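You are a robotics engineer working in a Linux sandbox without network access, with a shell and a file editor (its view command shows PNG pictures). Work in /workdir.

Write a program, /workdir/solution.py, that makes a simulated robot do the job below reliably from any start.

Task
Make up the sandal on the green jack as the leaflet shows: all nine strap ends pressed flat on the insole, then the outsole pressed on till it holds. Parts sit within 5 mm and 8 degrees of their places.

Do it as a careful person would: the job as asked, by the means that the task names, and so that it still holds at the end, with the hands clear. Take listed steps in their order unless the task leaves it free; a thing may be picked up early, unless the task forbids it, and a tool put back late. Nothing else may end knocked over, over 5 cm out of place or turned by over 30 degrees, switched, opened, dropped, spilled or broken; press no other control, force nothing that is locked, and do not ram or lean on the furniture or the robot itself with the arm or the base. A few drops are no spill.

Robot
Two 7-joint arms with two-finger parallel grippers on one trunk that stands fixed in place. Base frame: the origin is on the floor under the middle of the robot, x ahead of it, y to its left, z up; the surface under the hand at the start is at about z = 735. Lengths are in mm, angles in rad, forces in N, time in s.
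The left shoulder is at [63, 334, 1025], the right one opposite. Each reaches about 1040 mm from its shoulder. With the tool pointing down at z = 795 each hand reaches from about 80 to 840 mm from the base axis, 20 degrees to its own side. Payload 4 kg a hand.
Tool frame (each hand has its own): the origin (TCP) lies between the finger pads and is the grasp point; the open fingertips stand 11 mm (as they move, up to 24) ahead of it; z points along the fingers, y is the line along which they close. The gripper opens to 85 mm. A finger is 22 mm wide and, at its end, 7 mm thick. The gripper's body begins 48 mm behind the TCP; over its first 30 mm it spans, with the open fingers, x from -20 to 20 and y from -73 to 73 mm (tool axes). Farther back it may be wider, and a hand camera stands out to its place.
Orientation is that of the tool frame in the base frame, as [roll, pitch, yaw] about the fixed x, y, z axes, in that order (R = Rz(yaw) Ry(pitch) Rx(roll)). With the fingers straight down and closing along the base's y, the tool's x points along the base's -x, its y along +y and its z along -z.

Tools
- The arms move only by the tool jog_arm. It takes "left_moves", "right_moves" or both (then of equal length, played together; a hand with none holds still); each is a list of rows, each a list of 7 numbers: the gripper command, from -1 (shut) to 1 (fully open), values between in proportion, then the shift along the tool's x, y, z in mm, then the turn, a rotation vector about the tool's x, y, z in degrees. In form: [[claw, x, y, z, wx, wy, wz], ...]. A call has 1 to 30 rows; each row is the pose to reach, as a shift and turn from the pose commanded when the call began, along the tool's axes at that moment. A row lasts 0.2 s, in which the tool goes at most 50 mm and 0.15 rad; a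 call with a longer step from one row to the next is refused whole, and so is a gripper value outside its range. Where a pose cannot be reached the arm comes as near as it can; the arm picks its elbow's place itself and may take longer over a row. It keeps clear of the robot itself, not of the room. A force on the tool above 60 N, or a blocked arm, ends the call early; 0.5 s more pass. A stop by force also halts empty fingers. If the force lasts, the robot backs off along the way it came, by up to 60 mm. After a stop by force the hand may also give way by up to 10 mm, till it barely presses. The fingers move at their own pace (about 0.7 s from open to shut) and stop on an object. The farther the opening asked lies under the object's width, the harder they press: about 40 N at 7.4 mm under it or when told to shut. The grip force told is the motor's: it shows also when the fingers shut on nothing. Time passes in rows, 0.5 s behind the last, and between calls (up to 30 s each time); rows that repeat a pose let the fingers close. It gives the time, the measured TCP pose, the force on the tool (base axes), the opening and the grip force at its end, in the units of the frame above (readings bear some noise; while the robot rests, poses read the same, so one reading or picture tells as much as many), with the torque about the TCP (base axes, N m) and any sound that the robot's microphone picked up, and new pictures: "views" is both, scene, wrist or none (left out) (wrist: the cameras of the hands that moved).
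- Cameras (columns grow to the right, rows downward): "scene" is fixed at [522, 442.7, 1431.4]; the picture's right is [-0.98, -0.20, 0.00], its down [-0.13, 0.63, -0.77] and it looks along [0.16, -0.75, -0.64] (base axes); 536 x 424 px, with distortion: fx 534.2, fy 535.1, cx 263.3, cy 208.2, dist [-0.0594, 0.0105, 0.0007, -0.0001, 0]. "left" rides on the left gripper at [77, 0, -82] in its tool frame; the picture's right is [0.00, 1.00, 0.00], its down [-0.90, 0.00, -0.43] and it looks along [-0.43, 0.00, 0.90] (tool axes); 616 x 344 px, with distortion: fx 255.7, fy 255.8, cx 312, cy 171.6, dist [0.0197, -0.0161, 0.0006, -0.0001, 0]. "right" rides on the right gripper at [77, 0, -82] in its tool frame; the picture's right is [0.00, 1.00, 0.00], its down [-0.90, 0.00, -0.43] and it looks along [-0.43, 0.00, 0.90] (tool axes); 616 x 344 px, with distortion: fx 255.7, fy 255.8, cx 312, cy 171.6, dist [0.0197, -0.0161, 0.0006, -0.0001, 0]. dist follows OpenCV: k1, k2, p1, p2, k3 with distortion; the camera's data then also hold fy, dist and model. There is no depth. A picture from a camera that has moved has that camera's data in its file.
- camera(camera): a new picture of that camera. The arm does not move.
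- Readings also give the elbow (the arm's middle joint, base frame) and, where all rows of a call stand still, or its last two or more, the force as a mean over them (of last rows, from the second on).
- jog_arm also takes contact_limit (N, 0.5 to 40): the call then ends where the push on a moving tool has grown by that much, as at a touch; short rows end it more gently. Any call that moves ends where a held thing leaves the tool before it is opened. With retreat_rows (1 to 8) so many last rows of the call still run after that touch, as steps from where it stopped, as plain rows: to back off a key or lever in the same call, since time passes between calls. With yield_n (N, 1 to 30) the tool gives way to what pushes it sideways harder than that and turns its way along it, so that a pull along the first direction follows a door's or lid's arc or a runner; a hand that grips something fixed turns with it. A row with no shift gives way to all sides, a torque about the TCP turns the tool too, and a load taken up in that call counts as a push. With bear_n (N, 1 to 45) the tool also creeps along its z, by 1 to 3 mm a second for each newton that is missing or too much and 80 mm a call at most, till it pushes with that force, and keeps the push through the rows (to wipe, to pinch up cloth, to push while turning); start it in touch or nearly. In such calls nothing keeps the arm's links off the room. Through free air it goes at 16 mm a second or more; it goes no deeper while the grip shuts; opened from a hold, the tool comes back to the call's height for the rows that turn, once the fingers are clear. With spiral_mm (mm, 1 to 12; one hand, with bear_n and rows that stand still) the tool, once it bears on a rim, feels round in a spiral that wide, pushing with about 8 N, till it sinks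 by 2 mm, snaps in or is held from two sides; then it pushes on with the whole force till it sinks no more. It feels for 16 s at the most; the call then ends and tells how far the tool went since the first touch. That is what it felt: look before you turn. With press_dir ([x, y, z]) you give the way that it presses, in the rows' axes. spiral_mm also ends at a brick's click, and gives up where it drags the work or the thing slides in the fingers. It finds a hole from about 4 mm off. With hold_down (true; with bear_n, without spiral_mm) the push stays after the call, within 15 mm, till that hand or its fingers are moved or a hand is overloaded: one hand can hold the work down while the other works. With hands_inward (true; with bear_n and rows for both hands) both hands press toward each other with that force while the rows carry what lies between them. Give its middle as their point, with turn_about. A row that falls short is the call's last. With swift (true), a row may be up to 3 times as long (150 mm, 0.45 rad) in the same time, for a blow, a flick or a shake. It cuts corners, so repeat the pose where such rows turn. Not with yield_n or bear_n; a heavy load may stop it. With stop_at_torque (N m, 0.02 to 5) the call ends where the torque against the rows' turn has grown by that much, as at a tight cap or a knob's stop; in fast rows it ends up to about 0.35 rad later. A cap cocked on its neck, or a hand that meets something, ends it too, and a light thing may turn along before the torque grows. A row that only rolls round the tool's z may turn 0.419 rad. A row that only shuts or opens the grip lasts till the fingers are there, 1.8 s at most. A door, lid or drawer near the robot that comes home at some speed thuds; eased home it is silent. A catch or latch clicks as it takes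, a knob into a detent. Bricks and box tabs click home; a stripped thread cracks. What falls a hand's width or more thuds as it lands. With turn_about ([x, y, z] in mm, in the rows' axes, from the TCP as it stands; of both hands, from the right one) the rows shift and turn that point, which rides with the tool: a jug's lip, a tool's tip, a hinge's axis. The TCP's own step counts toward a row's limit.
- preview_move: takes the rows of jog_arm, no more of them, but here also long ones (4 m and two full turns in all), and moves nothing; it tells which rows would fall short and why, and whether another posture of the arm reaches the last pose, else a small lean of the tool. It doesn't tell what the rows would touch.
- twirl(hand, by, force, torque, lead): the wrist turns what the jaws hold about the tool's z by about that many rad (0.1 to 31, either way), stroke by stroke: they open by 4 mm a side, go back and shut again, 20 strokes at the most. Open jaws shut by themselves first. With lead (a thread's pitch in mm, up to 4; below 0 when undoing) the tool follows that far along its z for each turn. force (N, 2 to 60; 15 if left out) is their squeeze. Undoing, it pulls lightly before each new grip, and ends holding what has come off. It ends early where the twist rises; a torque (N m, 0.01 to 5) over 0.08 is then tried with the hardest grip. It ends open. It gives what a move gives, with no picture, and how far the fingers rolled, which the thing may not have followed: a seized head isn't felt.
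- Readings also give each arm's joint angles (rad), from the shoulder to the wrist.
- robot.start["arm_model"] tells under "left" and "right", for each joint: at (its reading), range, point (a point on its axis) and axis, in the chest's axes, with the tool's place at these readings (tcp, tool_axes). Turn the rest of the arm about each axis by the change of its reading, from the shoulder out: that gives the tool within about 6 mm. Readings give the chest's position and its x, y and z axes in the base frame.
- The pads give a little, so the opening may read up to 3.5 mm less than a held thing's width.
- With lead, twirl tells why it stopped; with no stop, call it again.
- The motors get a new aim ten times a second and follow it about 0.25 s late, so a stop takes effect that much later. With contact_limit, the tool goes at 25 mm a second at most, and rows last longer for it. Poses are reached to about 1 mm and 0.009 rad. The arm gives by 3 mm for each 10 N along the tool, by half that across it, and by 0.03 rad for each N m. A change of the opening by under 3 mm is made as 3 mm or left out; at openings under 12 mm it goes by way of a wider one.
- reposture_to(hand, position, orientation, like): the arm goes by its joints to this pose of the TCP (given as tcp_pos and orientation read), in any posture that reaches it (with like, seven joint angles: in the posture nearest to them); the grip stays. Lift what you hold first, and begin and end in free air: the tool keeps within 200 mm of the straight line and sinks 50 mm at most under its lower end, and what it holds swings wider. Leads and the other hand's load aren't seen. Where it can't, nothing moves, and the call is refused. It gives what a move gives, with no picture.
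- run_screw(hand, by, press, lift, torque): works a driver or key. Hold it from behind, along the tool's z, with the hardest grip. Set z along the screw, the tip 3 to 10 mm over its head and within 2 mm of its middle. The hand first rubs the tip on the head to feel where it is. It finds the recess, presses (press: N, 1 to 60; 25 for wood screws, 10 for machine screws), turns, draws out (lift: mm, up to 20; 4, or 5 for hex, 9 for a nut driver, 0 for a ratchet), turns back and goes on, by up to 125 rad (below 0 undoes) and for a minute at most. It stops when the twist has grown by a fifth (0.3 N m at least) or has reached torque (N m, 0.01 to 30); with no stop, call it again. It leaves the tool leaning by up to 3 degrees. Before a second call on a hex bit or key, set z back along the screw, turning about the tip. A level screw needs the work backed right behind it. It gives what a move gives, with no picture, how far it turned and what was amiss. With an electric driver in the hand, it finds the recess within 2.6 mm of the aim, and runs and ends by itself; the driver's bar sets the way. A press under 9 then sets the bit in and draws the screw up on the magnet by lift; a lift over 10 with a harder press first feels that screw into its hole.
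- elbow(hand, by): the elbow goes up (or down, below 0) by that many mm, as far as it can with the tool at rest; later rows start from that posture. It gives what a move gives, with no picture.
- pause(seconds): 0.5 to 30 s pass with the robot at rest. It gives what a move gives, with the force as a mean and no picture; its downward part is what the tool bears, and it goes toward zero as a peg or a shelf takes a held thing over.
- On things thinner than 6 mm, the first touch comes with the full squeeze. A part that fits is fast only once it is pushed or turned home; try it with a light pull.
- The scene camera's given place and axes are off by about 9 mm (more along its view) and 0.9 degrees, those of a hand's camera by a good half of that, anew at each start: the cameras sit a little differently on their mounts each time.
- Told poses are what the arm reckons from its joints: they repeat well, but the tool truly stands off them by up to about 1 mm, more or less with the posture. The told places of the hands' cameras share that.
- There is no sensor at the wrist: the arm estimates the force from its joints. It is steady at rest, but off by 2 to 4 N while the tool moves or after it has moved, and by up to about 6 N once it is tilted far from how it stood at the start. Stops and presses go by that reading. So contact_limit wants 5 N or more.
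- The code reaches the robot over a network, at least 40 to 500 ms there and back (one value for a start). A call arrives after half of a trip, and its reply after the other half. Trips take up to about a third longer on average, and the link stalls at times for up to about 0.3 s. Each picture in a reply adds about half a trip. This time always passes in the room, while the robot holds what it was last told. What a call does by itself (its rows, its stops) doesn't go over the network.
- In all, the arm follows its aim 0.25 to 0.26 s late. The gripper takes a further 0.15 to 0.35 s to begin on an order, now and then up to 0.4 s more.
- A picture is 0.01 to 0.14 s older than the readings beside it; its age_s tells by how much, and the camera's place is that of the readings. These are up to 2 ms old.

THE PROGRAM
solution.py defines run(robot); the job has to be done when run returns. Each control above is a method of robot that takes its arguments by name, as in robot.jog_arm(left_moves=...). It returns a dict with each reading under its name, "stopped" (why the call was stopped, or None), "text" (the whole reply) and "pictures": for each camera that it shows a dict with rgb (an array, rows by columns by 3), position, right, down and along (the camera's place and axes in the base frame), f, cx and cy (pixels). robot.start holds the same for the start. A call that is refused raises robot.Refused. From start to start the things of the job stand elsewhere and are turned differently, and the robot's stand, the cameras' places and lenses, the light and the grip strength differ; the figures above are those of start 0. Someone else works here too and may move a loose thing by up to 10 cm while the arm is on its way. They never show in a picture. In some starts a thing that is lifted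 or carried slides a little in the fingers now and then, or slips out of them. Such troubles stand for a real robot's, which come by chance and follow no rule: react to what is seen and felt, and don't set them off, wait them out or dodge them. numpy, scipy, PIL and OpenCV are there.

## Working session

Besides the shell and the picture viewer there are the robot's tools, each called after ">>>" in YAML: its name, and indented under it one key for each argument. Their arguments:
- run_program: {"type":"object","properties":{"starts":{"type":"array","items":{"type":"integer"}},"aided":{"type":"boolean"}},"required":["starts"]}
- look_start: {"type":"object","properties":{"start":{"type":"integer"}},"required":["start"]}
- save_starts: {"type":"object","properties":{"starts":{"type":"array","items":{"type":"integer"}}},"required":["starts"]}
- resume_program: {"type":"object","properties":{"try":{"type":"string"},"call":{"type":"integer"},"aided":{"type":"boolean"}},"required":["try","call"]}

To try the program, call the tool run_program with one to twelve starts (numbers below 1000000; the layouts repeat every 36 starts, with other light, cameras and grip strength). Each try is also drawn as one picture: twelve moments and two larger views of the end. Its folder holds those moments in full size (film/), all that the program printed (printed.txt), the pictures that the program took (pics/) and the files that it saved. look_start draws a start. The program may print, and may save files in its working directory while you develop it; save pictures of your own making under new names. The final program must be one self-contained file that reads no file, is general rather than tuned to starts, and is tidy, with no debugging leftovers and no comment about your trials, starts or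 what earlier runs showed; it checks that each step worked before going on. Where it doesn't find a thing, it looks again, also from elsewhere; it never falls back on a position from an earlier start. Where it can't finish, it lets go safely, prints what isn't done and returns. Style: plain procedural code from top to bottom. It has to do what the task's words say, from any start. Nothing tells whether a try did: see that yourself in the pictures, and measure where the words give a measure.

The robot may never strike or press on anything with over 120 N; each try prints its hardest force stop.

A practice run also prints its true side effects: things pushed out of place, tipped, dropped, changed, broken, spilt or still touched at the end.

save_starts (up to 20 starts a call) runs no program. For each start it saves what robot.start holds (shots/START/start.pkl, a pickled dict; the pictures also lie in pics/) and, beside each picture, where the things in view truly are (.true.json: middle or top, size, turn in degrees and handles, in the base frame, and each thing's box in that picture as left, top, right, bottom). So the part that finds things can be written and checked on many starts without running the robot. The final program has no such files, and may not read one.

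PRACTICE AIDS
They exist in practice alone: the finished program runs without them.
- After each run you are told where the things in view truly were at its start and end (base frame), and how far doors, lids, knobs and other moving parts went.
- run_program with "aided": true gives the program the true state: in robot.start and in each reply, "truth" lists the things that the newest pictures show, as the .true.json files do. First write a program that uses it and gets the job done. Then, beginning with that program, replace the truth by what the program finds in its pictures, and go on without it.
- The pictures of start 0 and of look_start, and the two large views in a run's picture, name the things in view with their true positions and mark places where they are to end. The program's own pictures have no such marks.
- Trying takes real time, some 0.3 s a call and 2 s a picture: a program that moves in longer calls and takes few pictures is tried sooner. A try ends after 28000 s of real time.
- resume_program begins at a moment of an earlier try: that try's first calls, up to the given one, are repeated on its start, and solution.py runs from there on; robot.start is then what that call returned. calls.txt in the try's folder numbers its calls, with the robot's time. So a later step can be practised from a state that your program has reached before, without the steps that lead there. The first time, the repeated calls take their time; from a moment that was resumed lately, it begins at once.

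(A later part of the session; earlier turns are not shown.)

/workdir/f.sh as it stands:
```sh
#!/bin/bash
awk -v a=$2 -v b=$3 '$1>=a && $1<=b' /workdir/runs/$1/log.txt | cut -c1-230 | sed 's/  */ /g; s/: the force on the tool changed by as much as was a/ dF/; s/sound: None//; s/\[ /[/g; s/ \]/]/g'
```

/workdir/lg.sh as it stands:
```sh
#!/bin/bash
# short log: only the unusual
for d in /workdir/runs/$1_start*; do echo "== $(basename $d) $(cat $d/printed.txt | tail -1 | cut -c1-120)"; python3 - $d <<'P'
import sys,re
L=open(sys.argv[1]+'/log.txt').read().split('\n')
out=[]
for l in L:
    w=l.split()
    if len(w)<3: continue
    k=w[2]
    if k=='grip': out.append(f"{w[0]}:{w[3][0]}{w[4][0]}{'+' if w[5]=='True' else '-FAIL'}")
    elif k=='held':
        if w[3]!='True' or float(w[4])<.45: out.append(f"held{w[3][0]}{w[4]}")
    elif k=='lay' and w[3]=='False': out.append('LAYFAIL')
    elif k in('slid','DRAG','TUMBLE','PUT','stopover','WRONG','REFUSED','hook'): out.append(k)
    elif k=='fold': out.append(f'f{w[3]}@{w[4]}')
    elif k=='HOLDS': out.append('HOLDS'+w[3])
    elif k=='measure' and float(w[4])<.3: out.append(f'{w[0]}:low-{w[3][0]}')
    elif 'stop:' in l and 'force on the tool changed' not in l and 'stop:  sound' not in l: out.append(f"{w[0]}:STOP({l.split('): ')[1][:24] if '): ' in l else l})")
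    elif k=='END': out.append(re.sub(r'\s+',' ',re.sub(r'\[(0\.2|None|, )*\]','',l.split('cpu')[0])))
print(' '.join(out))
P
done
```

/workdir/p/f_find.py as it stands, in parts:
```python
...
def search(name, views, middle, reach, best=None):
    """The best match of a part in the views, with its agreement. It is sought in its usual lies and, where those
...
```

>>> run_program:
  starts: [3048,3049,3050,3051,3054,3055]
  aided: true

```text
start 3048: the program ran to its end; ended at 1130 s after 537 calls; force stops 0; side effects: none; picture: runs/053_start3048/film.png
truly, at the start (base frame, mm): moulded upper middle [559.0, -73.0, 771.0], turned -40.0 degrees; drilled last middle [574.0, -347.0, 786.0], turned -5.0 degrees; cemented insole middle [729.0, -299.0, 749.0], turned -64.0 degrees; filled outsole middle [764.0, -38.0, 742.0], turned -85.0 degrees; eighth strap end middle [552.0, -85.0, 827.0], turned to 125.0 degrees (shut 0.0, open 125.0); ninth strap end middle [582.0, -32.0, 807.0], turned to 125.0 degrees (shut 0.0, open 125.0); first strap end middle [607.0, -48.0, 786.0], turned to 125.0 degrees (shut 0.0, open 125.0); seventh strap end middle [578.0, -113.0, 805.0], turned to 125.0 degrees (shut 0.0, open 125.0); peg block middle [551.0, -346.0, 753.0], turned -5.0 degrees; second strap end middle [622.0, -61.0, 775.0], turned to 125.0 degrees (shut 0.0, open 125.0); sixth strap end middle [596.0, -123.0, 791.0], turned to 124.9 degrees (shut 0.0, open 125.0); toe rest middle [576.0, -16.0, 753.0], turned 3.0 degrees; third strap end middle [637.0, -78.0, 763.0], turned to 125.0 degrees (shut 0.0, open 125.0); fifth strap end middle [616.0, -123.0, 776.0], turned to 125.1 degrees (shut 0.0, open 125.0); left footbed middle [581.0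, -466.0, 750.0], turned 3.0 degrees; fourth strap end middle [638.0, -109.0, 761.0], turned to 124.5 degrees (shut 0.0, open 125.0)
truly, at the end (base frame, mm): moulded upper middle [603.0, -167.0, 819.0], turned 3.0 degrees; drilled last middle [601.0, -165.0, 816.0], turned 3.0 degrees; cemented insole middle [602.0, -166.0, 850.0], turned 2.0 degrees; filled outsole middle [602.0, -166.0, 860.0], turned 3.0 degrees; left footbed middle [581.0, -466.0, 750.0], turned 3.0 degrees; rib rest middle [580.0, -466.0, 741.0], turned 3.0 degrees; left tread sole middle [585.0, -566.0, 742.0], turned 3.0 degrees; peg block middle [551.0, -346.0, 753.0], turned -5.0 degrees
truly, parts that move: eighth strap end turns from 0 (shut) to 125 (open) degrees: 125 at the start, -0 to 129.3 on the way, 0.2 at the end; ninth strap end turns from 0 (shut) to 125 (open) degrees: 125 at the start, -0.8 to 126.9 on the way, 0.2 at the end; first strap end turns from 0 (shut) to 125 (open) degrees: 125 at the start, -0.2 to 125 on the way, 0.2 at the end; seventh strap end turns from 0 (shut) to 125 (open) degrees: 125 at the start, -0.4 to 125 on the way, 0.2 at the end; second strap end turns from 0 (shut) to 125 (open) degrees: 125 at the start, -0.2 to 125.4 on the way, 0.2 at the end; sixth strap end turns from 0 (shut) to 125 (open) degrees: 124.9 at the start, -0.8 to 125.9 on the way, 0.2 at the end; third strap end turns from 0 (shut) to 125 (open) degrees: 125 at the start, -0.4 to 125 on the way, 0.2 at the end; fifth strap end turns from 0 (shut) to 125 (open) degrees: 125.1 at the start, -0.6 to 134.9 on the way, 0.2 at the end
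The sandal is made up.

start 3049: the program ran to its end; ended at 468 s after 193 calls; force stops 0; side effects: none; picture: runs/053_start3049/film.png
truly, at the start (base frame, mm): moulded upper middle [547.0, 72.0, 769.0], turned -173.0 degrees; drilled last middle [550.0, -285.0, 786.0], turned 14.0 degrees; cemented insole middle [733.0, -308.0, 749.0], turned -91.0 degrees; filled outsole middle [738.0, -12.0, 742.0], turned 81.0 degrees; seventh strap end middle [525.0, 104.0, 810.0], turned to 125.0 degrees (shut 0.0, open 125.0); sixth strap end middle [502.0, 97.0, 810.0], turned to 125.0 degrees (shut 0.0, open 125.0); eighth strap end middle [569.0, 106.0, 811.0], turned to 125.0 degrees (shut 0.0, open 125.0); fifth strap end middle [482.0, 81.0, 810.0], turned to 125.0 degrees (shut 0.0, open 125.0); fourth strap end middle [471.0, 53.0, 810.0], turned to 125.0 degrees (shut 0.0, open 125.0); first strap end middle [541.0, 33.0, 810.0], turned to 125.0 degrees (shut 0.0, open 125.0); ninth strap end middle [577.0, 42.0, 811.0], turned to 125.0 degrees (shut 0.0, open 125.0); second strap end middle [518.0, 30.0, 810.0], turned to 125.0 degrees (shut 0.0, open 125.0); third strap end middle [493.0, 31.0, 810.0], turned to 125.0 degrees (shut 0.0, open 125.0); polishing cloth middle [566.0, 276.0, 755.0], its own corners [[548.0, 395.0, 738.0], [565.0, 294.0, 736.0], [655.0, 167.0, 736.0], [521.0, 317.0, 748.0]], 20% lying open; peg block middle [528.0, -291.0, 753.0], turned 14.0 degrees; toe rest middle [587.0, -13.0, 753.0], turned -1.0 degrees
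truly, at the end (base frame, mm): moulded upper middle [620.0, -160.0, 830.0], turned 29.0 degrees; drilled last middle [539.0, -374.0, 758.0], turned -96.0 degrees; cemented insole middle [733.0, -308.0, 749.0], turned -91.0 degrees; filled outsole middle [738.0, -12.0, 742.0], turned 81.0 degrees; left footbed middle [559.0, -470.0, 750.0], turned 6.0 degrees; left tread sole middle [556.0, -563.0, 742.0], turned -1.0 degrees; peg block middle [525.0, -282.0, 753.0], turned 15.0 degrees; polishing cloth middle [566.0, 276.0, 755.0], its own corners [[548.0, 395.0, 738.0], [565.0, 294.0, 736.0], [655.0, 167.0, 736.0], [521.0, 317.0, 748.0]], 20% lying open; ninth strap end middle [589.0, -181.0, 876.0], turned to 138.5 degrees (shut 0.0, open 125.0); left toe strap middle [688.0, -461.0, 759.0], turned -1.0 degrees
truly, parts that move: seventh strap end turns from 0 (shut) to 125 (open) degrees: 125 at the start, 125 to 125 on the way, 125 at the end; sixth strap end turns from 0 (shut) to 125 (open) degrees: 125 at the start, 125 to 139.9 on the way, 139.9 at the end; eighth strap end turns from 0 (shut) to 125 (open) degrees: 125 at the start, 125 to 140.2 on the way, 140.2 at the end; fifth strap end turns from 0 (shut) to 125 (open) degrees: 125 at the start, 125 to 125 on the way, 125 at the end; fourth strap end turns from 0 (shut) to 125 (open) degrees: 125 at the start, 125 to 125 on the way, 125 at the end; first strap end turns from 0 (shut) to 125 (open) degrees: 125 at the start, 125 to 125.4 on the way, 125.4 at the end; ninth strap end turns from 0 (shut) to 125 (open) degrees: 125 at the start, 125 to 138.5 on the way, 138.5 at the end; second strap end turns from 0 (shut) to 125 (open) degrees: 125 at the start, 125 to 133 on the way, 133 at the end
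Stopped: the last was not found. Not done: last on the pin, insole on the last, strap ends flat, outsole pressed on.

start 3050: the program ran to its end; ended at 1080 s after 589 calls; force stops 0; side effects: none; picture: runs/053_start3050/film.png
truly, at the start (base frame, mm): moulded upper middle [539.0, 18.0, 764.0], turned 10.0 degrees; drilled last middle [536.0, -192.0, 786.0], turned 10.0 degrees; cemented insole middle [780.0, -173.0, 749.0], turned -77.0 degrees; filled outsole middle [734.0, 72.0, 742.0], turned -69.0 degrees; ninth strap end middle [523.0, -7.0, 816.0], turned to 125.0 degrees (shut 0.0, open 125.0); first strap end middle [558.0, 3.0, 815.0], turned to 125.0 degrees (shut 0.0, open 125.0); second strap end middle [581.0, 7.0, 812.0], turned to 125.0 degrees (shut 0.0, open 125.0); third strap end middle [605.0, 9.0, 805.0], turned to 125.0 degrees (shut 0.0, open 125.0); toe rest middle [542.0, 77.0, 753.0], turned -6.0 degrees; eighth strap end middle [521.0, -37.0, 759.0], turned to 125.0 degrees (shut 0.0, open 125.0); seventh strap end middle [563.0, -31.0, 751.0], turned to 118.7 degrees (shut 0.0, open 125.0); fifth strap end middle [608.0, -14.0, 760.0], turned to 125.0 degrees (shut 0.0, open 125.0); peg block middle [513.0, -197.0, 753.0], turned 10.0 degrees; sixth strap end middle [587.0, -24.0, 751.0], turned to 120.5 degrees (shut 0.0, open 125.0); polishing cloth middle [500.0, 363.0, 755.0], its own corners [[456.0, 475.0, 738.0], [495.0, 380.0, 736.0], [609.0, 275.0, 736.0], [447.0, 393.0, 748.0]], 20% lying open
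truly, at the end (base frame, mm): moulded upper middle [628.0, -62.0, 819.0], turned 11.0 degrees; drilled last middle [626.0, -60.0, 816.0], turned 11.0 degrees; cemented insole middle [626.0, -61.0, 850.0], turned 12.0 degrees; filled outsole middle [626.0, -61.0, 860.0], turned 11.0 degrees; polishing cloth middle [500.0, 363.0, 755.0], its own corners [[456.0, 475.0, 738.0], [495.0, 380.0, 736.0], [609.0, 275.0, 736.0], [447.0, 393.0, 748.0]], 20% lying open; peg block middle [487.0, -245.0, 753.0], turned -30.0 degrees; left tread sole middle [666.0, -460.0, 742.0], turned 11.0 degrees; left footbed middle [647.0, -361.0, 750.0], turned 11.0 degrees; rib rest middle [646.0, -361.0, 741.0], turned 11.0 degrees
truly, parts that move: ninth strap end turns from 0 (shut) to 125 (open) degrees: 125 at the start, -0.1 to 125 on the way, 0.2 at the end; first strap end turns from 0 (shut) to 125 (open) degrees: 125 at the start, -0.6 to 125 on the way, 0.2 at the end; second strap end turns from 0 (shut) to 125 (open) degrees: 125 at the start, -0.7 to 125 on the way, 0.2 at the end; third strap end turns from 0 (shut) to 125 (open) degrees: 125 at the start, -0.3 to 125 on the way, 0.2 at the end; eighth strap end turns from 0 (shut) to 125 (open) degrees: 125 at the start, -0 to 139.1 on the way, 0.2 at the end; seventh strap end turns from 0 (shut) to 125 (open) degrees: 118.7 at the start, -0.2 to 118.7 on the way, 0.2 at the end; fifth strap end turns from 0 (shut) to 125 (open) degrees: 125 at the start, -0.6 to 125 on the way, 0.2 at the end; sixth strap end turns from 0 (shut) to 125 (open) degrees: 120.5 at the start, -0.5 to 120.5 on the way, 0.2 at the end
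The sandal is made up.

start 3051: the program ran to its end; ended at 1043 s after 488 calls; force stops 0; side effects: none; picture: runs/053_start3051/film.png
truly, at the start (base frame, mm): moulded upper middle [498.0, 31.0, 769.0], turned -35.0 degrees; drilled last middle [624.0, -292.0, 786.0], turned 6.0 degrees; cemented insole middle [790.0, -325.0, 749.0], turned -112.0 degrees; filled outsole middle [781.0, -20.0, 742.0], turned -94.0 degrees; first strap end middle [529.0, 57.0, 810.0], turned to 125.0 degrees (shut 0.0, open 125.0); second strap end middle [547.0, 43.0, 810.0], turned to 125.0 degrees (shut 0.0, open 125.0); ninth strap end middle [496.0, 74.0, 811.0], turned to 125.0 degrees (shut 0.0, open 125.0); third strap end middle [565.0, 25.0, 810.0], turned to 125.0 degrees (shut 0.0, open 125.0); fourth strap end middle [567.0, -5.0, 810.0], turned to 125.0 degrees (shut 0.0, open 125.0); fifth strap end middle [540.0, -19.0, 810.0], turned to 125.0 degrees (shut 0.0, open 125.0); seventh strap end middle [492.0, -7.0, 810.0], turned to 125.0 degrees (shut 0.0, open 125.0); eighth strap end middle [459.0, 21.0, 811.0], turned to 125.0 degrees (shut 0.0, open 125.0); sixth strap end middle [515.0, -18.0, 810.0], turned to 125.0 degrees (shut 0.0, open 125.0); toe rest middle [526.0, -31.0, 753.0], turned -16.0 degrees; peg block middle [601.0, -295.0, 753.0], turned 6.0 degrees; polishing cloth middle [628.0, 278.0, 755.0], its own corners [[613.0, 397.0, 738.0], [627.0, 295.0, 736.0], [713.0, 166.0, 736.0], [584.0, 321.0, 748.0]], 20% lying open
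truly, at the end (base frame, mm): moulded upper middle [649.0, -164.0, 819.0], turned -3.0 degrees; drilled last middle [648.0, -161.0, 816.0], turned -3.0 degrees; cemented insole middle [647.0, -163.0, 850.0], turned -3.0 degrees; filled outsole middle [647.0, -163.0, 860.0], turned -4.0 degrees; left footbed middle [594.0, -460.0, 750.0], turned -3.0 degrees; left tread sole middle [589.0, -560.0, 742.0], turned -3.0 degrees; rib rest middle [594.0, -460.0, 741.0], turned -3.0 degrees; small punch middle [482.0, 819.0, 765.0], turned -93.0 degrees; small punch middle [526.0, 816.0, 765.0], turned -93.0 degrees; peg block middle [601.0, -295.0, 753.0], turned 6.0 degrees
truly, parts that move: first strap end turns from 0 (shut) to 125 (open) degrees: 125 at the start, -0.3 to 125 on the way, 0.2 at the end; second strap end turns from 0 (shut) to 125 (open) degrees: 125 at the start, -0.5 to 125 on the way, 0.2 at the end; ninth strap end turns from 0 (shut) to 125 (open) degrees: 125 at the start, -0 to 125 on the way, 0.2 at the end; third strap end turns from 0 (shut) to 125 (open) degrees: 125 at the start, -0.4 to 125.1 on the way, 0.2 at the end; fourth strap end turns from 0 (shut) to 125 (open) degrees: 125 at the start, -0.4 to 125 on the way, 0.2 at the end; fifth strap end turns from 0 (shut) to 125 (open) degrees: 125 at the start, -0.6 to 125 on the way, 0.2 at the end; seventh strap end turns from 0 (shut) to 125 (open) degrees: 125 at the start, 0 to 125.8 on the way, 0.2 at the end; eighth strap end turns from 0 (shut) to 125 (open) degrees: 125 at the start, 0.1 to 125.3 on the way, 0.2 at the end
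The sandal is made up.

start 3054: the program ran to its end; ended at 1638 s after 822 calls; force stops 0; side effects: none; picture: runs/053_start3054/film.png
truly, at the start (base frame, mm): moulded upper middle [586.0, -50.0, 769.0], turned 35.0 degrees; drilled last middle [565.0, -236.0, 786.0], turned 3.0 degrees; cemented insole middle [805.0, -219.0, 749.0], turned -45.0 degrees; filled outsole middle [741.0, 56.0, 742.0], turned -86.0 degrees; ninth strap end middle [545.0, -37.0, 811.0], turned to 125.0 degrees (shut 0.0, open 125.0); first strap end middle [572.0, -13.0, 810.0], turned to 125.0 degrees (shut 0.0, open 125.0); second strap end middle [591.0, 0.0, 810.0], turned to 125.0 degrees (shut 0.0, open 125.0); third strap end middle [614.0, 11.0, 810.0], turned to 125.0 degrees (shut 0.0, open 125.0); fourth strap end middle [644.0, 2.0, 810.0], turned to 125.0 degrees (shut 0.0, open 125.0); eighth strap end middle [582.0, -90.0, 811.0], turned to 125.0 degrees (shut 0.0, open 125.0); fifth strap end middle [647.0, -28.0, 810.0], turned to 125.0 degrees (shut 0.0, open 125.0); seventh strap end middle [620.0, -69.0, 810.0], turned to 125.0 degrees (shut 0.0, open 125.0); sixth strap end middle [638.0, -51.0, 810.0], turned to 125.0 degrees (shut 0.0, open 125.0); polishing cloth middle [524.0, 301.0, 755.0], its own corners [[474.0, 410.0, 738.0], [518.0, 317.0, 736.0], [638.0, 219.0, 736.0], [469.0, 328.0, 748.0]], 20% lying open; peg block middle [542.0, -238.0, 753.0], turned 3.0 degrees; toe rest middle [620.0, 27.0, 753.0], turned 14.0 degrees
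truly, at the end (base frame, mm): moulded upper middle [676.0, -115.0, 819.0], turned 14.0 degrees; drilled last middle [675.0, -113.0, 816.0], turned 14.0 degrees; cemented insole middle [675.0, -114.0, 850.0], turned 14.0 degrees; filled outsole middle [675.0, -114.0, 860.0], turned 14.0 degrees; wax stick middle [605.0, 529.0, 764.0], turned -76.0 degrees; small punch middle [265.0, 783.0, 765.0], turned -76.0 degrees; cream jar middle [588.0, 596.0, 755.0], turned 104.0 degrees; small punch middle [222.0, 773.0, 765.0], turned -76.0 degrees; medium punch middle [308.0, 794.0, 765.0], turned -76.0 degrees; polishing cloth middle [524.0, 301.0, 755.0], its own corners [[474.0, 410.0, 738.0], [518.0, 317.0, 736.0], [638.0, 219.0, 736.0], [469.0, 328.0, 748.0]], 20% lying open; shoe brush middle [564.0, 693.0, 752.0], turned -76.0 degrees; peg block middle [531.0, -282.0, 753.0], turned -37.0 degrees; punch rack middle [239.0, 797.0, 746.0], turned -76.0 degrees
truly, parts that move: ninth strap end turns from 0 (shut) to 125 (open) degrees: 125 at the start, -0.4 to 125 on the way, 0.2 at the end; first strap end turns from 0 (shut) to 125 (open) degrees: 125 at the start, -0.6 to 125 on the way, 0.2 at the end; second strap end turns from 0 (shut) to 125 (open) degrees: 125 at the start, -0.3 to 125 on the way, 0.2 at the end; third strap end turns from 0 (shut) to 125 (open) degrees: 125 at the start, -0.3 to 150 on the way, 0.2 at the end; fourth strap end turns from 0 (shut) to 125 (open) degrees: 125 at the start, -0.5 to 125 on the way, 0.2 at the end; eighth strap end turns from 0 (shut) to 125 (open) degrees: 125 at the start, -0.7 to 125 on the way, 0.2 at the end; fifth strap end turns from 0 (shut) to 125 (open) degrees: 125 at the start, -0.5 to 125 on the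 way, 0.2 at the end; seventh strap end turns from 0 (shut) to 125 (open) degrees: 125 at the start, -0.8 to 125 on the way, 0.2 at the end
The sandal is made up.

start 3055: the program ran to its end; ended at 2535 s after 1530 calls; force stops 0; side effects: none; picture: runs/053_start3055/film.png
truly, at the start (base frame, mm): moulded upper middle [471.0, -41.0, 781.0], turned 20.0 degrees; drilled last middle [619.0, -328.0, 786.0], turned -27.0 degrees; cemented insole middle [747.0, -349.0, 749.0], turned -91.0 degrees; filled outsole middle [788.0, -130.0, 742.0], turned 104.0 degrees; third strap end middle [514.0, 11.0, 822.0], turned to 125.0 degrees (shut 0.0, open 125.0); fourth strap end middle [540.0, -6.0, 822.0], turned to 125.0 degrees (shut 0.0, open 125.0); second strap end middle [489.0, 6.0, 822.0], turned to 125.0 degrees (shut 0.0, open 125.0); fifth strap end middle [536.0, -36.0, 822.0], turned to 125.0 degrees (shut 0.0, open 125.0); first strap end middle [468.0, -2.0, 822.0], turned to 125.0 degrees (shut 0.0, open 125.0); sixth strap end middle [521.0, -56.0, 822.0], turned to 125.0 degrees (shut 0.0, open 125.0); seventh strap end middle [499.0, -68.0, 822.0], turned to 125.0 degrees (shut 0.0, open 125.0); ninth strap end middle [435.0, -19.0, 823.0], turned to 125.0 degrees (shut 0.0, open 125.0); eighth strap end middle [457.0, -79.0, 823.0], turned to 125.0 degrees (shut 0.0, open 125.0); left footbed middle [578.0, -504.0, 750.0], turned -4.0 degrees; peg block middle [598.0, -318.0, 753.0], turned -27.0 degrees; rib rest middle [578.0, -504.0, 741.0], turned -4.0 degrees
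truly, at the end (base frame, mm): moulded upper middle [635.0, -208.0, 820.0], turned -3.0 degrees; drilled last middle [633.0, -205.0, 816.0], turned -3.0 degrees; cemented insole middle [633.0, -207.0, 850.0], turned -3.0 degrees; filled outsole middle [633.0, -207.0, 860.0], turned -3.0 degrees; left footbed middle [578.0, -504.0, 750.0], turned -4.0 degrees; left tread sole middle [572.0, -604.0, 742.0], turned -4.0 degrees; peg block middle [570.0, -349.0, 753.0], turned -35.0 degrees
truly, parts that move: third strap end turns from 0 (shut) to 125 (open) degrees: 125 at the start, -0.4 to 125 on the way, 0.2 at the end; fourth strap end turns from 0 (shut) to 125 (open) degrees: 125 at the start, -0.4 to 125 on the way, 0.2 at the end; second strap end turns from 0 (shut) to 125 (open) degrees: 125 at the start, -0.4 to 125 on the way, 0.2 at the end; fifth strap end turns from 0 (shut) to 125 (open) degrees: 125 at the start, -0.6 to 125 on the way, 0.1 at the end; first strap end turns from 0 (shut) to 125 (open) degrees: 125 at the start, -0.9 to 125 on the way, 0.2 at the end; sixth strap end turns from 0 (shut) to 125 (open) degrees: 125 at the start, -0.6 to 125 on the way, 0.1 at the end; seventh strap end turns from 0 (shut) to 125 (open) degrees: 125 at the start, -0.5 to 125 on the way, 0.2 at the end; ninth strap end turns from 0 (shut) to 125 (open) degrees: 125 at the start, -1 to 125.1 on the way, 0.2 at the end
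The sandal is made up.
```

```bash
cd /workdir && ./lg.sh 053
```

```text
== 053_start3048 The sandal is made up.
60:ur+ TUMBLE PUT 78:low-u 78:low-u 103:low-u 110:low-u 116:low-u stopover 123:ur+ heldT0.36 heldT0.38 heldT0.36 144:low-u stopover stopover 158:ul+ heldT0.39 heldT0.40 heldT0.41 182:low-u 197:ur+ 231:lr+ TUMBLE PUT 249:low-l 262:lr+ 297:ir+ TUMBLE PUT 315:low-i 326:ir+ 428:ir+ slid 458:ol+ TUMBLE PUT 476:low-o 476:low-o 488:or+ 528:or+ HOLDSTrue 537 1130s END u[ 7. -2. 84. 0.3] l[ 5.1 0.1 81. 0.3] i[ 6. -1. 115. -0.7] o[ 6. -1. 125. 0.3] 
== 053_start3049 Stopped: the last was not found. Not done: last on the pin, insole on the last, strap ends flat, outsole pressed on.
62:ul+ TUMBLE PUT 81:low-u 87:ul+ heldT0.44 heldT0.43 123:lr+ TUMBLE PUT 141:low-l 174:low-l 180:low-l 186:low-l 192:low-l 193 468s END u[24.8 3.9 95. 30.4] [None, None, None, None, None, None, None, None, 138.5] 
== 053_start3050 The sandal is made up.
60:ur+ TUMBLE PUT 78:low-u 85:ur+ 120:ll+ TUMBLE PUT 139:low-l 152:low-u 171:ur+ stopover 209:lr+ heldT0.34 241:lr+ 274:ir+ TUMBLE PUT 292:low-i 294:ir-FAIL 301:low-i 314:ir+ 414:ir+ slid 442:ol+ TUMBLE PUT 460:low-o stopover 471:ol+ heldT0.30 heldT0.44 stopover 502:ol+ heldT0.39 526:low-o 537:ol+ 580:ol+ HOLDSTrue 589 1080s END u[ 7.9 -2.4 84. 0.3] l[ 6.3 -0. 81. 0.3] i[ 6.2 -1. 115. 1.3] o[ 6.2 -1. 125. 0.3] 
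== 053_start3051 The sandal is made up.
58:ur+ TUMBLE PUT 76:low-u 76:low-u 87:ur+ 119:lr+ TUMBLE PUT 137:low-l 148:ir+ TUMBLE PUT 168:low-i stopover 181:ir+ 182:STOP(the held thing left the ) PUT stopover 198:ir+ stopover stopover 235:il+ 257:low-i 271:ir+ 372:ir+ slid 400:ol+ heldT0.41 TUMBLE PUT 419:low-o 433:or+ 479:or+ HOLDSTrue 488 1043s END u[ 8.1 -1.5 84. 0.3] l[ 6.9 1.5 81. 0.3] i[ 6. -0.6 115. 0.3] o[ 6. -0.6 125. -0.7] 
== 053_start3054 The sandal is made up.
59:ur+ TUMBLE PUT 77:low-u 77:low-u 77:low-u stopover 113:ul+ heldT0.40 stopover 149:ur+ heldT0.31 183:lr+ TUMBLE PUT 201:low-l stopover 218:lr+ heldT0.40 254:lr+ 289:ir+ TUMBLE PUT 307:low-i stopover 314:ir-FAIL 321:low-i stopover 327:ir+ 357:ir+ 386:ir+ slid 401:ir+ slid 419:ir+ slid 435:ir+ slid 526:ir+ slid 555:ol+ TUMBLE PUT 574:low-o 574:low-o 588:or+ 619:or+ 650:STOP(the arm was blocked; the) 662:or+ HOLDSFalse stopover 681:or+ 725:ir+ slid 740:ir+ slid 772:or+ 801:STOP(the arm was blocked; the) 813:or+ HOLDSTrue 822 1638s END u[ 6.3 -2.2 84. 0.2] l[ 5.8 -0.1 81. 0.2] i[ 5.6 -1. 115. 0.2] o[ 5.6 -1. 125. 0.2] 
== 053_start3055 The sandal is made up.
58:ur+ TUMBLE PUT 76:low-u 76:low-u 89:ur+ 123:lr+ TUMBLE PUT 141:low-l 147:low-u 147:low-u 164:ur+ 209:lr-FAIL 216:low-l stopover 229:lr+ 230:STOP(the held thing left the ) PUT stopover 252:lr+ heldT0.44 288:lr+ 322:ir+ TUMBLE PUT 341:low-i stopover 346:ir+ 374:ir+ 469:low-i 475:ir+ slid 502:or+ TUMBLE PUT 522:low-o stopover 533:or+ heldT0.42 stopover stopover 571:ol+ heldT0.40 595:low-o 608:or+ 649:or+ HOLDSFalse stopover 670:or+ 711:ir+ slid 740:or+ 783:or+ HOLDSFalse stopover 802:or+ 846:ir+ slid 865:ir+ slid 892:or+ 920:or+ 947:or+ 977:or+ 1017:or+ HOLDSFalse stopover 1038:or+ 1082:ir+ slid 1100:ir+ slid 1132:or+ 1161:or+ 1186:or+ 1215:or+ 1243:or+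 1273:or+ 1300:or+ 1328:or+ 1369:or+ HOLDSFalse stopover 1390:or+ 1427:low-i 1427:low-i 1434:ir+ slid 1451:ir+ slid 1464:low-i 1482:or+ 1521:or+ HOLDSTrue 1530 2534s END u[ 8. -0.1 85. 0.8] l[ 5.8 2.8 81. 0.8] i[ 6. 0.8 115. 0.8] o[ 6. 0.8 125. 0.8] 
```

```bash
cd /workdir && ./f.sh 053_start3049 135 200 | cut -c1-170; echo; ./f.sh 053_start3055 0 2000 | grep -E 'calibrate|PLACED|HOLDS|FOLDED|press_outsole|presser' | sed 's/\[\(0.[12]\|None\|125.0\)\(, \(0.[12]\|None\|125.0\)\)*\]//' | cut -c1-190
```

```text
135 286s PUT BACK
141 295s measure last 0.14 rel [-9.6 -25.2 51.6 0.7 0.3 14.7] err [-189.5 26.3 28.6 0.7 0.3 109.3] tilt 65
141 295s measure last 0.40 rel [-47.8 -153.5 32.3 -76.1 -4.6 84.2] err [-58.6 -1.6 9.3 -76.1 -4.6 178.7] tilt 65
141 295s measure last 0.42 rel [-47.1 -155.3 36.5 -75.8 -9.8 83.] err [-56.9 -0.7 13.5 -75.8 -9.8 177.6] tilt 65
141 295s search last 0.42 [544.2 -317.4 771.5 -75.8 -9.8 81.6] err [-56.9 -0.7 13.5 -75.8 -9.8 177.6] tilt 65
166 357s measure last 0.51 rel [282.4 -316.2 36.4 -74.8 10.7 -177.1] err [77.2 340.5 13.4 -74.8 10.7 -82.5] tilt 65
166 357s search last 0.51 [869.6 -486.4 771.4 -74.8 10.7 -178.5] err [77.2 340.5 13.4 -74.8 10.7 -82.5] tilt 65
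174 382s measure last 0.15 rel [282.5 -315.4 41.8 -73.9 9.6 -176.3] err [76.4 340.6 18.8 -73.9 9.6 -81.7] tilt 65
174 382s measure last 0.42 rel [361.4 -369.6 46.8 61.5 -15.7 98.4] err [124.1 423.5 23.8 61.5 -15.7 -167.] tilt 65
174 382s measure last 0.47 rel [395.4 -444.1 141.3 82.2 23.6 -69.7] err [195.7 463.3 118.3 82.2 23.6 24.9] tilt 65
174 382s search last 0.47 [979.3 -617.1 876.3 82.2 23.6 -71.1] err [195.7 463.3 118.3 82.2 23.6 24.9] tilt 65
180 414s measure last 0.17 rel [390.5 -443.9 150.7 85.1 18.1 -72.7] err [195.9 458.5 127.7 85.1 18.1 21.9] tilt 65
180 414s measure last 0.55 rel [331.7 -326.9 26.8 -88.2 -3. 179.7] err [84. 390.5 3.8 -88.2 -3. -85.7] tilt 65
180 414s search last 0.55 [918.6 -498.3 761.8 -88.2 -3. 178.3] err [84. 390.5 3.8 -88.2 -3. -85.7] tilt 65
186 426s measure last 0.20 rel [338.4 -325.3 16.2 -81.8 -1.4 179.7] err [81.8 397.1 -6.8 -81.8 -1.4 -85.7] tilt 65
186 426s measure last 0.52 rel [379.7 -374.7 38.6 -61.4 -13.5 -113.5] err [127.8 442.2 15.6 -61.4 -13.5 -18.9] tilt 65
186 426s search last 0.52 [965.4 -547.3 773.6 -61.4 -13.5 -114.9] err [127.8 442.2 15.6 -61.4 -13.5 -18.9] tilt 65
192 438s measure last 0.11 rel [386.1 -376.4 16.6 -71.1 -17.9 -110.7] err [129. 448.7 -6.4 -71.1 -17.9 -16.2] tilt 65
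192 438s measure last 0.48 rel [381.7 -416.6 29.4 -65.1 11.4 -84.9] err [169.5 447.6 6.4 -65.1 11.4 9.7] tilt 65
192 438s measure last 0.77 rel [411.1 -483.4 128.2 76.7 42.1 -74.1] err [233.7 482.1 105.2 76.7 42.1 20.5] tilt 65
192 438s search last 0.77 [994.1 -656.8 863.2 76.7 42.1 -75.5] err [233.7 482.1 105.2 76.7 42.1 20.5] tilt 65
193 468s END u[24.8 3.9 95. 30.4] [None, None, None, None, None, None, None, None, 138.5] cpu 142.692777401

37 73s calibrate left [626.5 -206.9 -3.8] [0.7 -2.7 -0.4 0.3 -0.1 -0.3]
47 103s calibrate right [627. -207.4 -3.8] [0.2 -1.4 -6.4 -0.1 0.5 -0.1]
112 274s PLACED upper u[6.3 -1.4 84.4 -0.6] [122.6, 124.3, 123.7, 125.0, 125.0, 125.0, 125.0, 125.1, 125.0]
187 427s PLACED upper u[6.5 -1.7 84.5 -0.4] [122.6, 124.3, 123.7, 125.0, 125.0, 125.0, 125.0, 125.2, 125.0]
311 644s PLACED last u[6.1 -0.5 84.4 1.5] l[4.8 2.7 82. 0.8] [122.6, 124.3, 123.7, 125.0, 125.0, 125.0, 124.6, 125.2, 125.0]
396 794s PLACED insole u[6.1 -0.5 84.4 1.5] l[4.8 2.7 81. 0.8] i[5. -0.3 115. 0.8] [122.6, 124.3, 123.7, 125.0, 125.0, 125.0, 124.6, 125.2, 125.0]
396 794s presser right [180. -15. 11.7]
463 895s FOLDED u[6.1 -1.2 84.4 0.1] l[4.9 1.7 81. 0.8] i[2. 0.5 115. -0.2] 
485 930s PLACED insole u[6.4 -1.3 84.4 0.4] l[4.9 1.7 81. 0.8] i[5. -0.3 115. -0.2] 
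633 1196s PLACED outsole u[6.3 -1.2 84.4 0.7] l[4.9 1.7 81. 0.8] i[4.1 -1.3 115. 0.8] o[5.1 -1.3 127. -0.2] [0.2, None, None, 0.2, 0.2, 0.2, 0.2, -0.1, 0.2]
633 1196s presser right [180. -15. 12.7]
636 1200s bond/press_outsole/touch right stop: row 9 (right hand) dF  F [-0.4, 2.2, 1.7] at [625.7, -207.4, 895.6] gap 0.0
637 1202s bond/press_outsole right stop:  F [-0.7, 0.4, 47.8] at [624.3, -207.5, 894.9] gap 0.0
657 1244s HOLDS False u[5.8 -1.3 84.4 0.3] l[5. 0.7 81. -0.2] i[4.1 -1.3 115. -0.2] o[4.1 -1.3 126. -0.2] 
694 1299s presser right [180. -15. 11.6]
700 1308s FOLDED u[5.9 -1.3 84.4 0.3] l[5. 0.7 81. -0.2] i[4.1 -1.3 115. -0.2] 
721 1339s PLACED insole u[5.9 -1.3 84.4 0.3] l[5. 0.7 81. -0.2] i[5.1 -1.3 115. 0.8] 
763 1400s PLACED outsole u[5.9 -1.3 84.4 0.3] l[5. 0.7 81. -0.2] i[5.1 -1.3 115. 0.8] o[5.1 -1.3 127. -0.2] [0.2, 0.2, 0.2, 0.2, 0.2, 0.2, 0.2, -0.1, 0.2]
763 1400s presser right [180. -15. 12.7]
768 1406s bond/press_outsole/touch right stop: row 8 (right hand) dF  F [-0.2, 1.0, 1.7] at [624.9, -207.1, 895.6] gap 0.0
769 1408s bond/press_outsole right stop:  F [-2.5, 2.8, 47.4] at [624.0, -207.3, 894.9] gap 0.0
791 1452s HOLDS False u[6.3 -0.6 84.4 -0.5] l[5. 0.7 81. -0.2] i[6.1 -1.2 115. 0.8] o[6.1 -1.2 127. -0.2] [0.2, 0.2, 0.2, 0.2, 0.2, 0.2, 0.2, -0.1, 0.2]
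829 1509s presser right [180. -15. 11.6]
835 1518s FOLDED u[6.3 -1.3 84.4 -0.4] l[5. 0.7 81. -0.2] i[6.1 -1.2 115. 0.8] 
875 1576s PLACED insole u[7.1 -0.8 84.4 1.5] l[4.9 1.7 81. 1.8] i[5. -0.3 115. 0.8] 
999 1742s PLACED outsole u[6.2 -0.5 84.4 1.8] l[4.9 1.7 81. 1.8] i[5. -0.3 115. 1.8] o[5. -0.3 127. 0.8] [0.2, 0.2, 0.2, 0.2, 0.2, 0.2, 0.2, -0.1, 0.2]
999 1742s presser right [180. -15. 12.7]
1002 1746s bond/press_outsole/touch right stop: row 8 (right hand) dF  F [-2.2, 0.5, 1.1] at [625.4, -206.6, 895.3] gap 0.0
1003 1748s bond/press_outsole right stop:  F [-0.4, 1.9, 46.0] at [624.4, -206.6, 894.8] gap 0.0
1025 1792s HOLDS False u[6.8 -0.9 84.4 0.7] l[4.9 1.7 81. 0.8] i[5.1 -1.3 115. 1.8] o[6.1 -1.2 127. -0.2] [0.2, 0.2, 0.2, 0.2, 0.2, 0.2, 0.2, -0.0, 0.2]
1065 1851s presser right [180. -15. 11.7]
1071 1859s FOLDED u[6.7 -0.9 84.4 0.9] l[4.9 1.7 81. 0.8] i[5.2 -2.3 115. 2.8] 
1113 1920s PLACED insole u[6.9 -0.2 84.4 0.6] l[5.9 1.8 81. 0.8] i[5. 0.7 115. 0.8] 
1351 2231s PLACED outsole u[7.1 -1.2 84.4 1.8] l[5.9 1.8 81. 1.8] i[2.1 -0.5 115. 1.8] o[5. 0.7 125. 0.8] 
1351 2231s presser right [180. -15. 12.8]
1356 2237s bond/press_outsole/touch right stop: row 8 (right hand) dF  F [-1.6, 2.0, 0.1] at [624.2, -206.8, 893.6] gap 0.0
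1357 2239s bond/press_outsole right stop:  F [-3.8, 1.4, 47.7] at [623.6, -207.0, 893.3] gap 0.0
1377 2281s HOLDS False u[7. -0.9 84.4 1.5] l[5.9 1.8 81. 1.8] i[2.1 -0.5 115. 1.8] o[5. 0.7 125. 0.8] 
1415 2340s presser right [180. -15. 11.7]
1421 2349s FOLDED u[7. -1. 84.4 1.6] l[5.9 1.8 81. 1.8] i[2.1 -1.5 115. 2.8] 
1464 2422s PLACED insole u[7.4 -0.1 84.4 0.4] l[5.9 1.8 81. 0.8] i[5. 0.7 115. 0.8] 
1503 2482s PLACED outsole u[7.3 -0.2 84.4 0.5] l[5.9 1.8 81. 0.8] i[5. 0.7 115. 0.8] o[5. 0.7 126. 0.8] 
1503 2482s presser right [180. -15. 12.9]
1506 2485s bond/press_outsole/touch right stop: row 6 (right hand) dF  F [-1.6, 2.6, 2.3] at [623.6, -206.2, 895.2] gap 0.0
1507 2487s bond/press_outsole right stop:  F [-2.2, 2.2, 47.6] at [623.0, -206.6, 893.4] gap 0.0
1529 2531s HOLDS True u[7.8 0.3 84.6 0.7] l[5.8 2.8 81. 0.8] i[6. 0.8 115. 0.8] o[6. 0.8 125. 0.8] 
```

```bash
cd /workdir && cat > t_hold.py <<'E'
import glob,re,numpy as np,sys
def nums(s): return [float(x) for x in re.findall(r'-?\d+\.?\d*',s)]
rows=[]
for f in sorted(glob.glob('runs/03[3-9]_*/log.txt')+glob.glob('runs/0[4-9]*/log.txt')):
    P=None
    for l in open(f):
        if 'PLACED outsole' in l and 'o[' in l and 'u[' in l and 'i[' in l: P=l
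        if 'HOLDS' in l and P:
            u,o,i=[nums(re.search(k+r'\[(.*?)\]',P).group(1)) for k in 'uoi']
            st=P[P.rindex('[')+1:P.rindex(']')].split(', ')
            d=o[1]+np.radians(o[3])*-25-(u[1]+np.radians(u[3])*-26+1.35)
            rows.append((d,f[5:18],o[2],o[0]-u[0],st[7:],l.split()[3],o[0]-i[0],o[1]-i[1],o[3]-u[3],[k+1 for k,s in enumerate(st) if s!='None' and float(s)<.1])); P=None
rows.sort()
for r in rows:
    if r[5]=='False' or r[9] or r[2]>126.8: print('%.1f %s z %.1f dx %.1f %s %s  o-i %.1f %.1f yaw %.1f %s'%r)
print(len(rows),' '.join('%.1f'%r[0] for r in rows if r[5]=='True' and not r[9]))
E
python t_hold.py
```

```text
-1.2 034_start26/l z 127.7 dx -2.2 ['-0.1', '0.2'] False  o-i 0.2 1.0 yaw 0.9 [8]
-1.1 053_start3055 z 127.0 dx -0.8 ['-0.1', '0.2'] False  o-i 0.0 0.0 yaw -0.5 [8]
-1.0 053_start3055 z 127.0 dx -1.2 ['-0.1', '0.2'] False  o-i 1.0 0.0 yaw -0.9 [8]
-0.8 033_start24/l z 127.7 dx -3.4 ['-0.0', '0.2'] False  o-i 1.0 0.0 yaw -1.5 [8]
-0.7 053_start3055 z 127.0 dx -1.2 ['-0.1', '0.2'] False  o-i 0.0 0.0 yaw -1.0 [8]
-0.7 053_start3054 z 125.0 dx 1.2 ['0.2', '0.2'] False  o-i 4.4 1.0 yaw 1.4 []
-0.6 051_start3046 z 125.7 dx -3.7 ['0.2', '0.2'] False  o-i -3.0 0.0 yaw 1.5 []
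-0.4 053_start3051 z 127.0 dx -2.5 ['None', '0.2'] True  o-i 0.0 0.0 yaw 0.2 []
0.0 034_start29/l z 126.7 dx -2.2 ['0.2', '0.2'] False  o-i 2.1 0.8 yaw 0.3 []
1.0 053_start3055 z 125.0 dx -2.1 ['0.2', '0.2'] False  o-i 2.9 1.2 yaw -1.0 []
2.0 034_start24/l z 127.7 dx -0.8 ['0.2', '-0.1'] False  o-i -1.0 0.0 yaw -1.4 [9]
61 -1.4 -1.2 -1.2 -1.1 -1.1 -1.0 -1.0 -0.9 -0.9 -0.8 -0.7 -0.6 -0.6 -0.6 -0.5 -0.5 -0.5 -0.5 -0.4 -0.4 -0.4 -0.4 -0.4 -0.3 -0.3 -0.3 -0.2 -0.2 -0.1 -0.1 -0.1 0.0 0.0 0.1 0.1 0.3 0.3 0.4 0.4 0.5 0.6 0.6 0.7 0.8 0.8 0.8 0.8 0.8 0.8 1.3 1.9
```

```bash
cd /workdir && cat >> t_hold.py <<'E'
print('o-i ok',' '.join('%.1f/%.1f'%x for x in sorted((r[6],r[7]) for r in rows if r[5]=='True')))
E
python t_hold.py | tail -1; python - <<'E'
import glob,re,numpy as np
def nums(s): return [float(x) for x in re.findall(r'-?\d+\.?\d*',s)]
R=[]
for f in sorted(glob.glob('runs/04[25]*/log.txt')+glob.glob('runs/05*/log.txt')):
    I=None;laid=False
    for l in open(f):
        if 'measure insole' in l: I=l
        if ' lay True' in l: laid=True
        if 'measure' in l and laid:
            laid=False
            if 'outsole' in l and I:
                o=nums(re.search(r'rel \[(.*?)\]',l).group(1)); i=nums(re.search(r'rel \[(.*?)\]',I).group(1))
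                if o[2]<100: continue
                e=[nums(re.search(r'err \[(.*?)\]',x).group(1))[0] if 'err' in x else np.nan for x in (l,I)]
                R.append((o[0]-i[0],o[1]-i[1],e[0]-e[1],f[5:18]))
R.sort(); print(' '.join('%.1f(%.1f)'%(r[0],r[2]) if r[2]==r[2] else '%.1f'%r[0] for r in R))
E
./f.sh 051_start3046 295 345 | cut -c1-170;  ./f.sh 053_start3054 585 650 | cut -c1-170
```

```text
o-i ok -2.0/-1.1 -1.2/-2.9 -1.2/-0.8 -1.1/-0.9 -1.0/0.2 -1.0/-1.0 -1.0/0.0 -1.0/0.1 -1.0/0.1 -1.0/-0.9 -0.6/-0.8 -0.2/-1.0 -0.2/-1.0 -0.2/1.0 -0.1/-1.0 -0.1/-1.0 -0.1/-1.0 -0.1/-1.0 0.0/-1.0 0.0/-1.0 0.0/-1.0 0.0/0.0 0.0/0.0 0.0/0.0 0.0/0.0 0.0/0.0 0.0/0.0 0.0/0.0 0.0/0.0 0.0/0.0 0.0/0.0 0.0/0.0 0.0/0.0 0.0/0.0 0.0/0.0 0.0/0.0 0.0/0.0 0.0/0.0 0.0/0.0 0.0/0.0 0.0/0.0 0.0/0.0 0.0/0.0 0.0/0.0 0.0/0.0 0.0/0.0 0.1/-1.0 0.2/2.0 0.9/-1.1 1.0/-0.3 1.0/-0.2
-2.0(-0.6) -1.9 -1.8 -1.7(0.3) -1.5(-0.5) -1.4 -1.4 -1.4 -1.3 -1.3 -1.2 -1.2 -1.2 -1.2 -1.1 -1.1(-0.2) -1.1(0.0) -1.1 -1.0(-1.1) -1.0(0.0) -0.9 -0.9 -0.9(-0.9) -0.9(-0.8) -0.9(-1.0) -0.9(0.4) -0.8 -0.8(0.1) -0.8 -0.7 -0.7(0.3) -0.7 -0.7(0.4) -0.7 -0.7(-0.7) -0.6 -0.6 -0.6(-0.6) -0.6(-0.5) -0.6(0.9) -0.5 -0.5(-0.6) -0.5(-0.5) -0.5 -0.5(-0.4) -0.5 -0.5(0.5) -0.5(-0.5) -0.5(-0.8) -0.5 -0.5(-0.4) -0.4(0.6) -0.4 -0.3 -0.3(-0.4) -0.3(0.6) -0.2(-0.3) -0.2(-0.2) -0.2 -0.1(-1.2) -0.1(-0.2) -0.1(-0.3) -0.1 -0.1 0.0(0.0) 0.0(1.7) 0.1(0.9) 0.1(0.1) 0.3 0.5
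299 586s measure insole 0.67 rel [4.8 -0.1 115.3 0.3 0.3 1.2] err [-0.8 -0.1 -0.4 0.3 0.3 0.5] tilt 0
305 596s measure outsole 0.92 rel [110.8 192.8 8.2 1. 0. 115.] err [-0.7 0.6 0.5 1. 0. 0.3] tilt 0
310 609s grip outsole right True score 0.83 gap 43.7 16.6 roll 3 pitch -20 yaw -12 flip 0 cost 1.4
314 614s held True 0.68 gap 43.2 rel [85.5 190.2 188.5 0.3 -0.8 108.6] err [-0.8 0.8 -0.2 0.3 -0.8 -0.1] tilt 0
316 620s held True 0.58 gap 42.8 rel [5. -0.6 188.6 -0.1 -1.5 -0.9] err [-2.6 0.3 0.9 -0.1 -1.5 0.5] tilt 1
318 622s held True 0.63 gap 42.8 rel [5.4 -0.1 161.3 -0. -0.6 0.9] err [-2.3 1. 0.6 -0. -0.6 0.2] tilt 2
323 628s held True 0.69 gap 57.3 rel [7.2 -1.1 133.1 0.1 2.7 -0.] err [0.5 -0.1 -1.6 0.1 2.7 0.3] tilt 3
326 630s bond/place/bring/carry_out/lay right stop: row 6 (right hand) dF  F [1.3, 0.5, 0.9] at [579.5, -167.9, 880.6] gap 58.0
326 632s lay True
334 646s measure outsole 0.87 rel [3.1 0.4 125.4 -0.1 0. 1.6] err [-0.5 0.3 -0.3 -0.1 0. -0.1] tilt 0
334 646s PLACED outsole u[7.4 -1.4 85.1 0.2] l[5.7 1. 81.7 0.7] i[6.7 -0. 115.7 0.7] o[3.7 0. 125.7 1.7] [0.2, 0.2, 0.2, 0.2, 0.2, 0.2, 0.2, 0.2, 0.2]
334 646s presser right [180. -15. 17.]
339 652s bond/press_outsole/touch right stop: row 8 (right hand) dF  F [0.7, 0.0, 0.8] at [599.2, -167.8, 892.7] gap 0.0
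340 654s bond/press_outsole right stop:  F [-2.2, -0.5, 48.4] at [598.3, -168.1, 892.4] gap 0.0
588 1234s grip outsole right True score 0.81 gap 58.5 45.0 roll -0 pitch -10 yaw -0 flip 0 cost -2.0
592 1239s held True 0.72 gap 58.5 rel [5.9 5.3 188.6 1. 2. -11.1] err [0.8 1.2 -0.4 1. 2. -0.4] tilt 2
594 1241s held True 0.74 gap 58.5 rel [6.7 -0.8 187.8 -0.2 -0.2 1.2] err [0.1 0.5 -0.2 -0.2 -0.2 -0.] tilt 0
596 1244s held True 0.73 gap 58.5 rel [6.6 -0.5 160.5 -0.1 -0.2 1.2] err [1. 0.5 -0.5 -0.1 -0.2 -0.] tilt 0
601 1249s held True 0.73 gap 58.5 rel [6.5 -0.5 132.9 -0.1 -0.1 1.2] err [0.9 0.5 -0.1 -0.1 -0.1 -0.] tilt 0
605 1253s bond/place/bring/carry_out/lay/lay right stop: row 6 (right hand) dF  F [1.1, -1.1, 1.9] at [653.6, -119.6, 877.7] gap 58.5
605 1256s lay True
613 1269s measure outsole 0.87 rel [6.4 0.9 126.1 0.5 -0.1 1.2] err [0.8 1.9 0.1 0.5 -0.1 -0.] tilt 0
613 1269s search outsole 0.87 [675.3 -111.9 861.1 0.5 -0.1 15.] err [0.8 1.9 0.1 0.5 -0.1 -0.] tilt 0
619 1280s grip outsole right True score 0.80 gap 58.5 44.7 roll -0 pitch -10 yaw -0 flip 0 cost -2.0
623 1284s held True 0.75 gap 58.5 rel [7.5 0.7 187.8 0.6 -0. 1.1] err [0.7 1. -0.2 0.6 -0. -0.1] tilt 0
625 1286s held True 0.75 gap 58.5 rel [6.2 0.2 186.6 0.1 0.1 1.6] err [0.7 1.2 -0.4 0.1 0.1 -0.6] tilt 0
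627 1289s held True 0.75 gap 58.5 rel [6.4 -0.3 160.2 0.1 0.2 1.2] err [0.8 0.7 -0.8 0.1 0.2 -0.1] tilt 0
632 1294s held True 0.75 gap 58.5 rel [5.8 -0. 133.2 -0. -0.2 1.1] err [0.2 1. -0.8 -0. -0.2 -0.1] tilt 1
636 1298s bond/place/bring/carry_out/lay/lay right stop: row 6 (right hand) dF  F [0.3, -0.6, 0.7] at [652.1, -120.0, 876.7] gap 58.5
636 1300s lay True
644 1313s measure outsole 0.87 rel [6.5 0.4 124.8 0.6 -0.2 1.1] err [0. 1.7 -0.2 0.6 -0.2 -0.1] tilt 0
644 1313s search outsole 0.87 [675.6 -112.4 859.8 0.6 -0.2 14.9] err [0. 1.7 -0.2 0.6 -0.2 -0.1] tilt 0
644 1313s PLACED outsole u[5.4 -2.6 84.5 -0.2] l[4.6 -0.8 81. -0.8] i[2.2 -2.3 115. 0.2] o[6.6 -1.3 125. 1.2] [0.2, 0.2, 0.2, 0.2, None, None, None, 0.2, 0.2]
644 1313s presser right [180. -15. 19.7]
649 1320s bond/press_outsole/touch right stop: row 8 (right hand) dF  F [0.4, -2.0, 1.4] at [668.9, -114.2, 893.5] gap 0.0
650 1322s bond/press_outsole right stop: row 30 (right hand): the arm was blocked; the commanded pose is now t  F [0.6, -2.6, 1.8] at [667.7, -114.9, 893.8] gap 0.0
```

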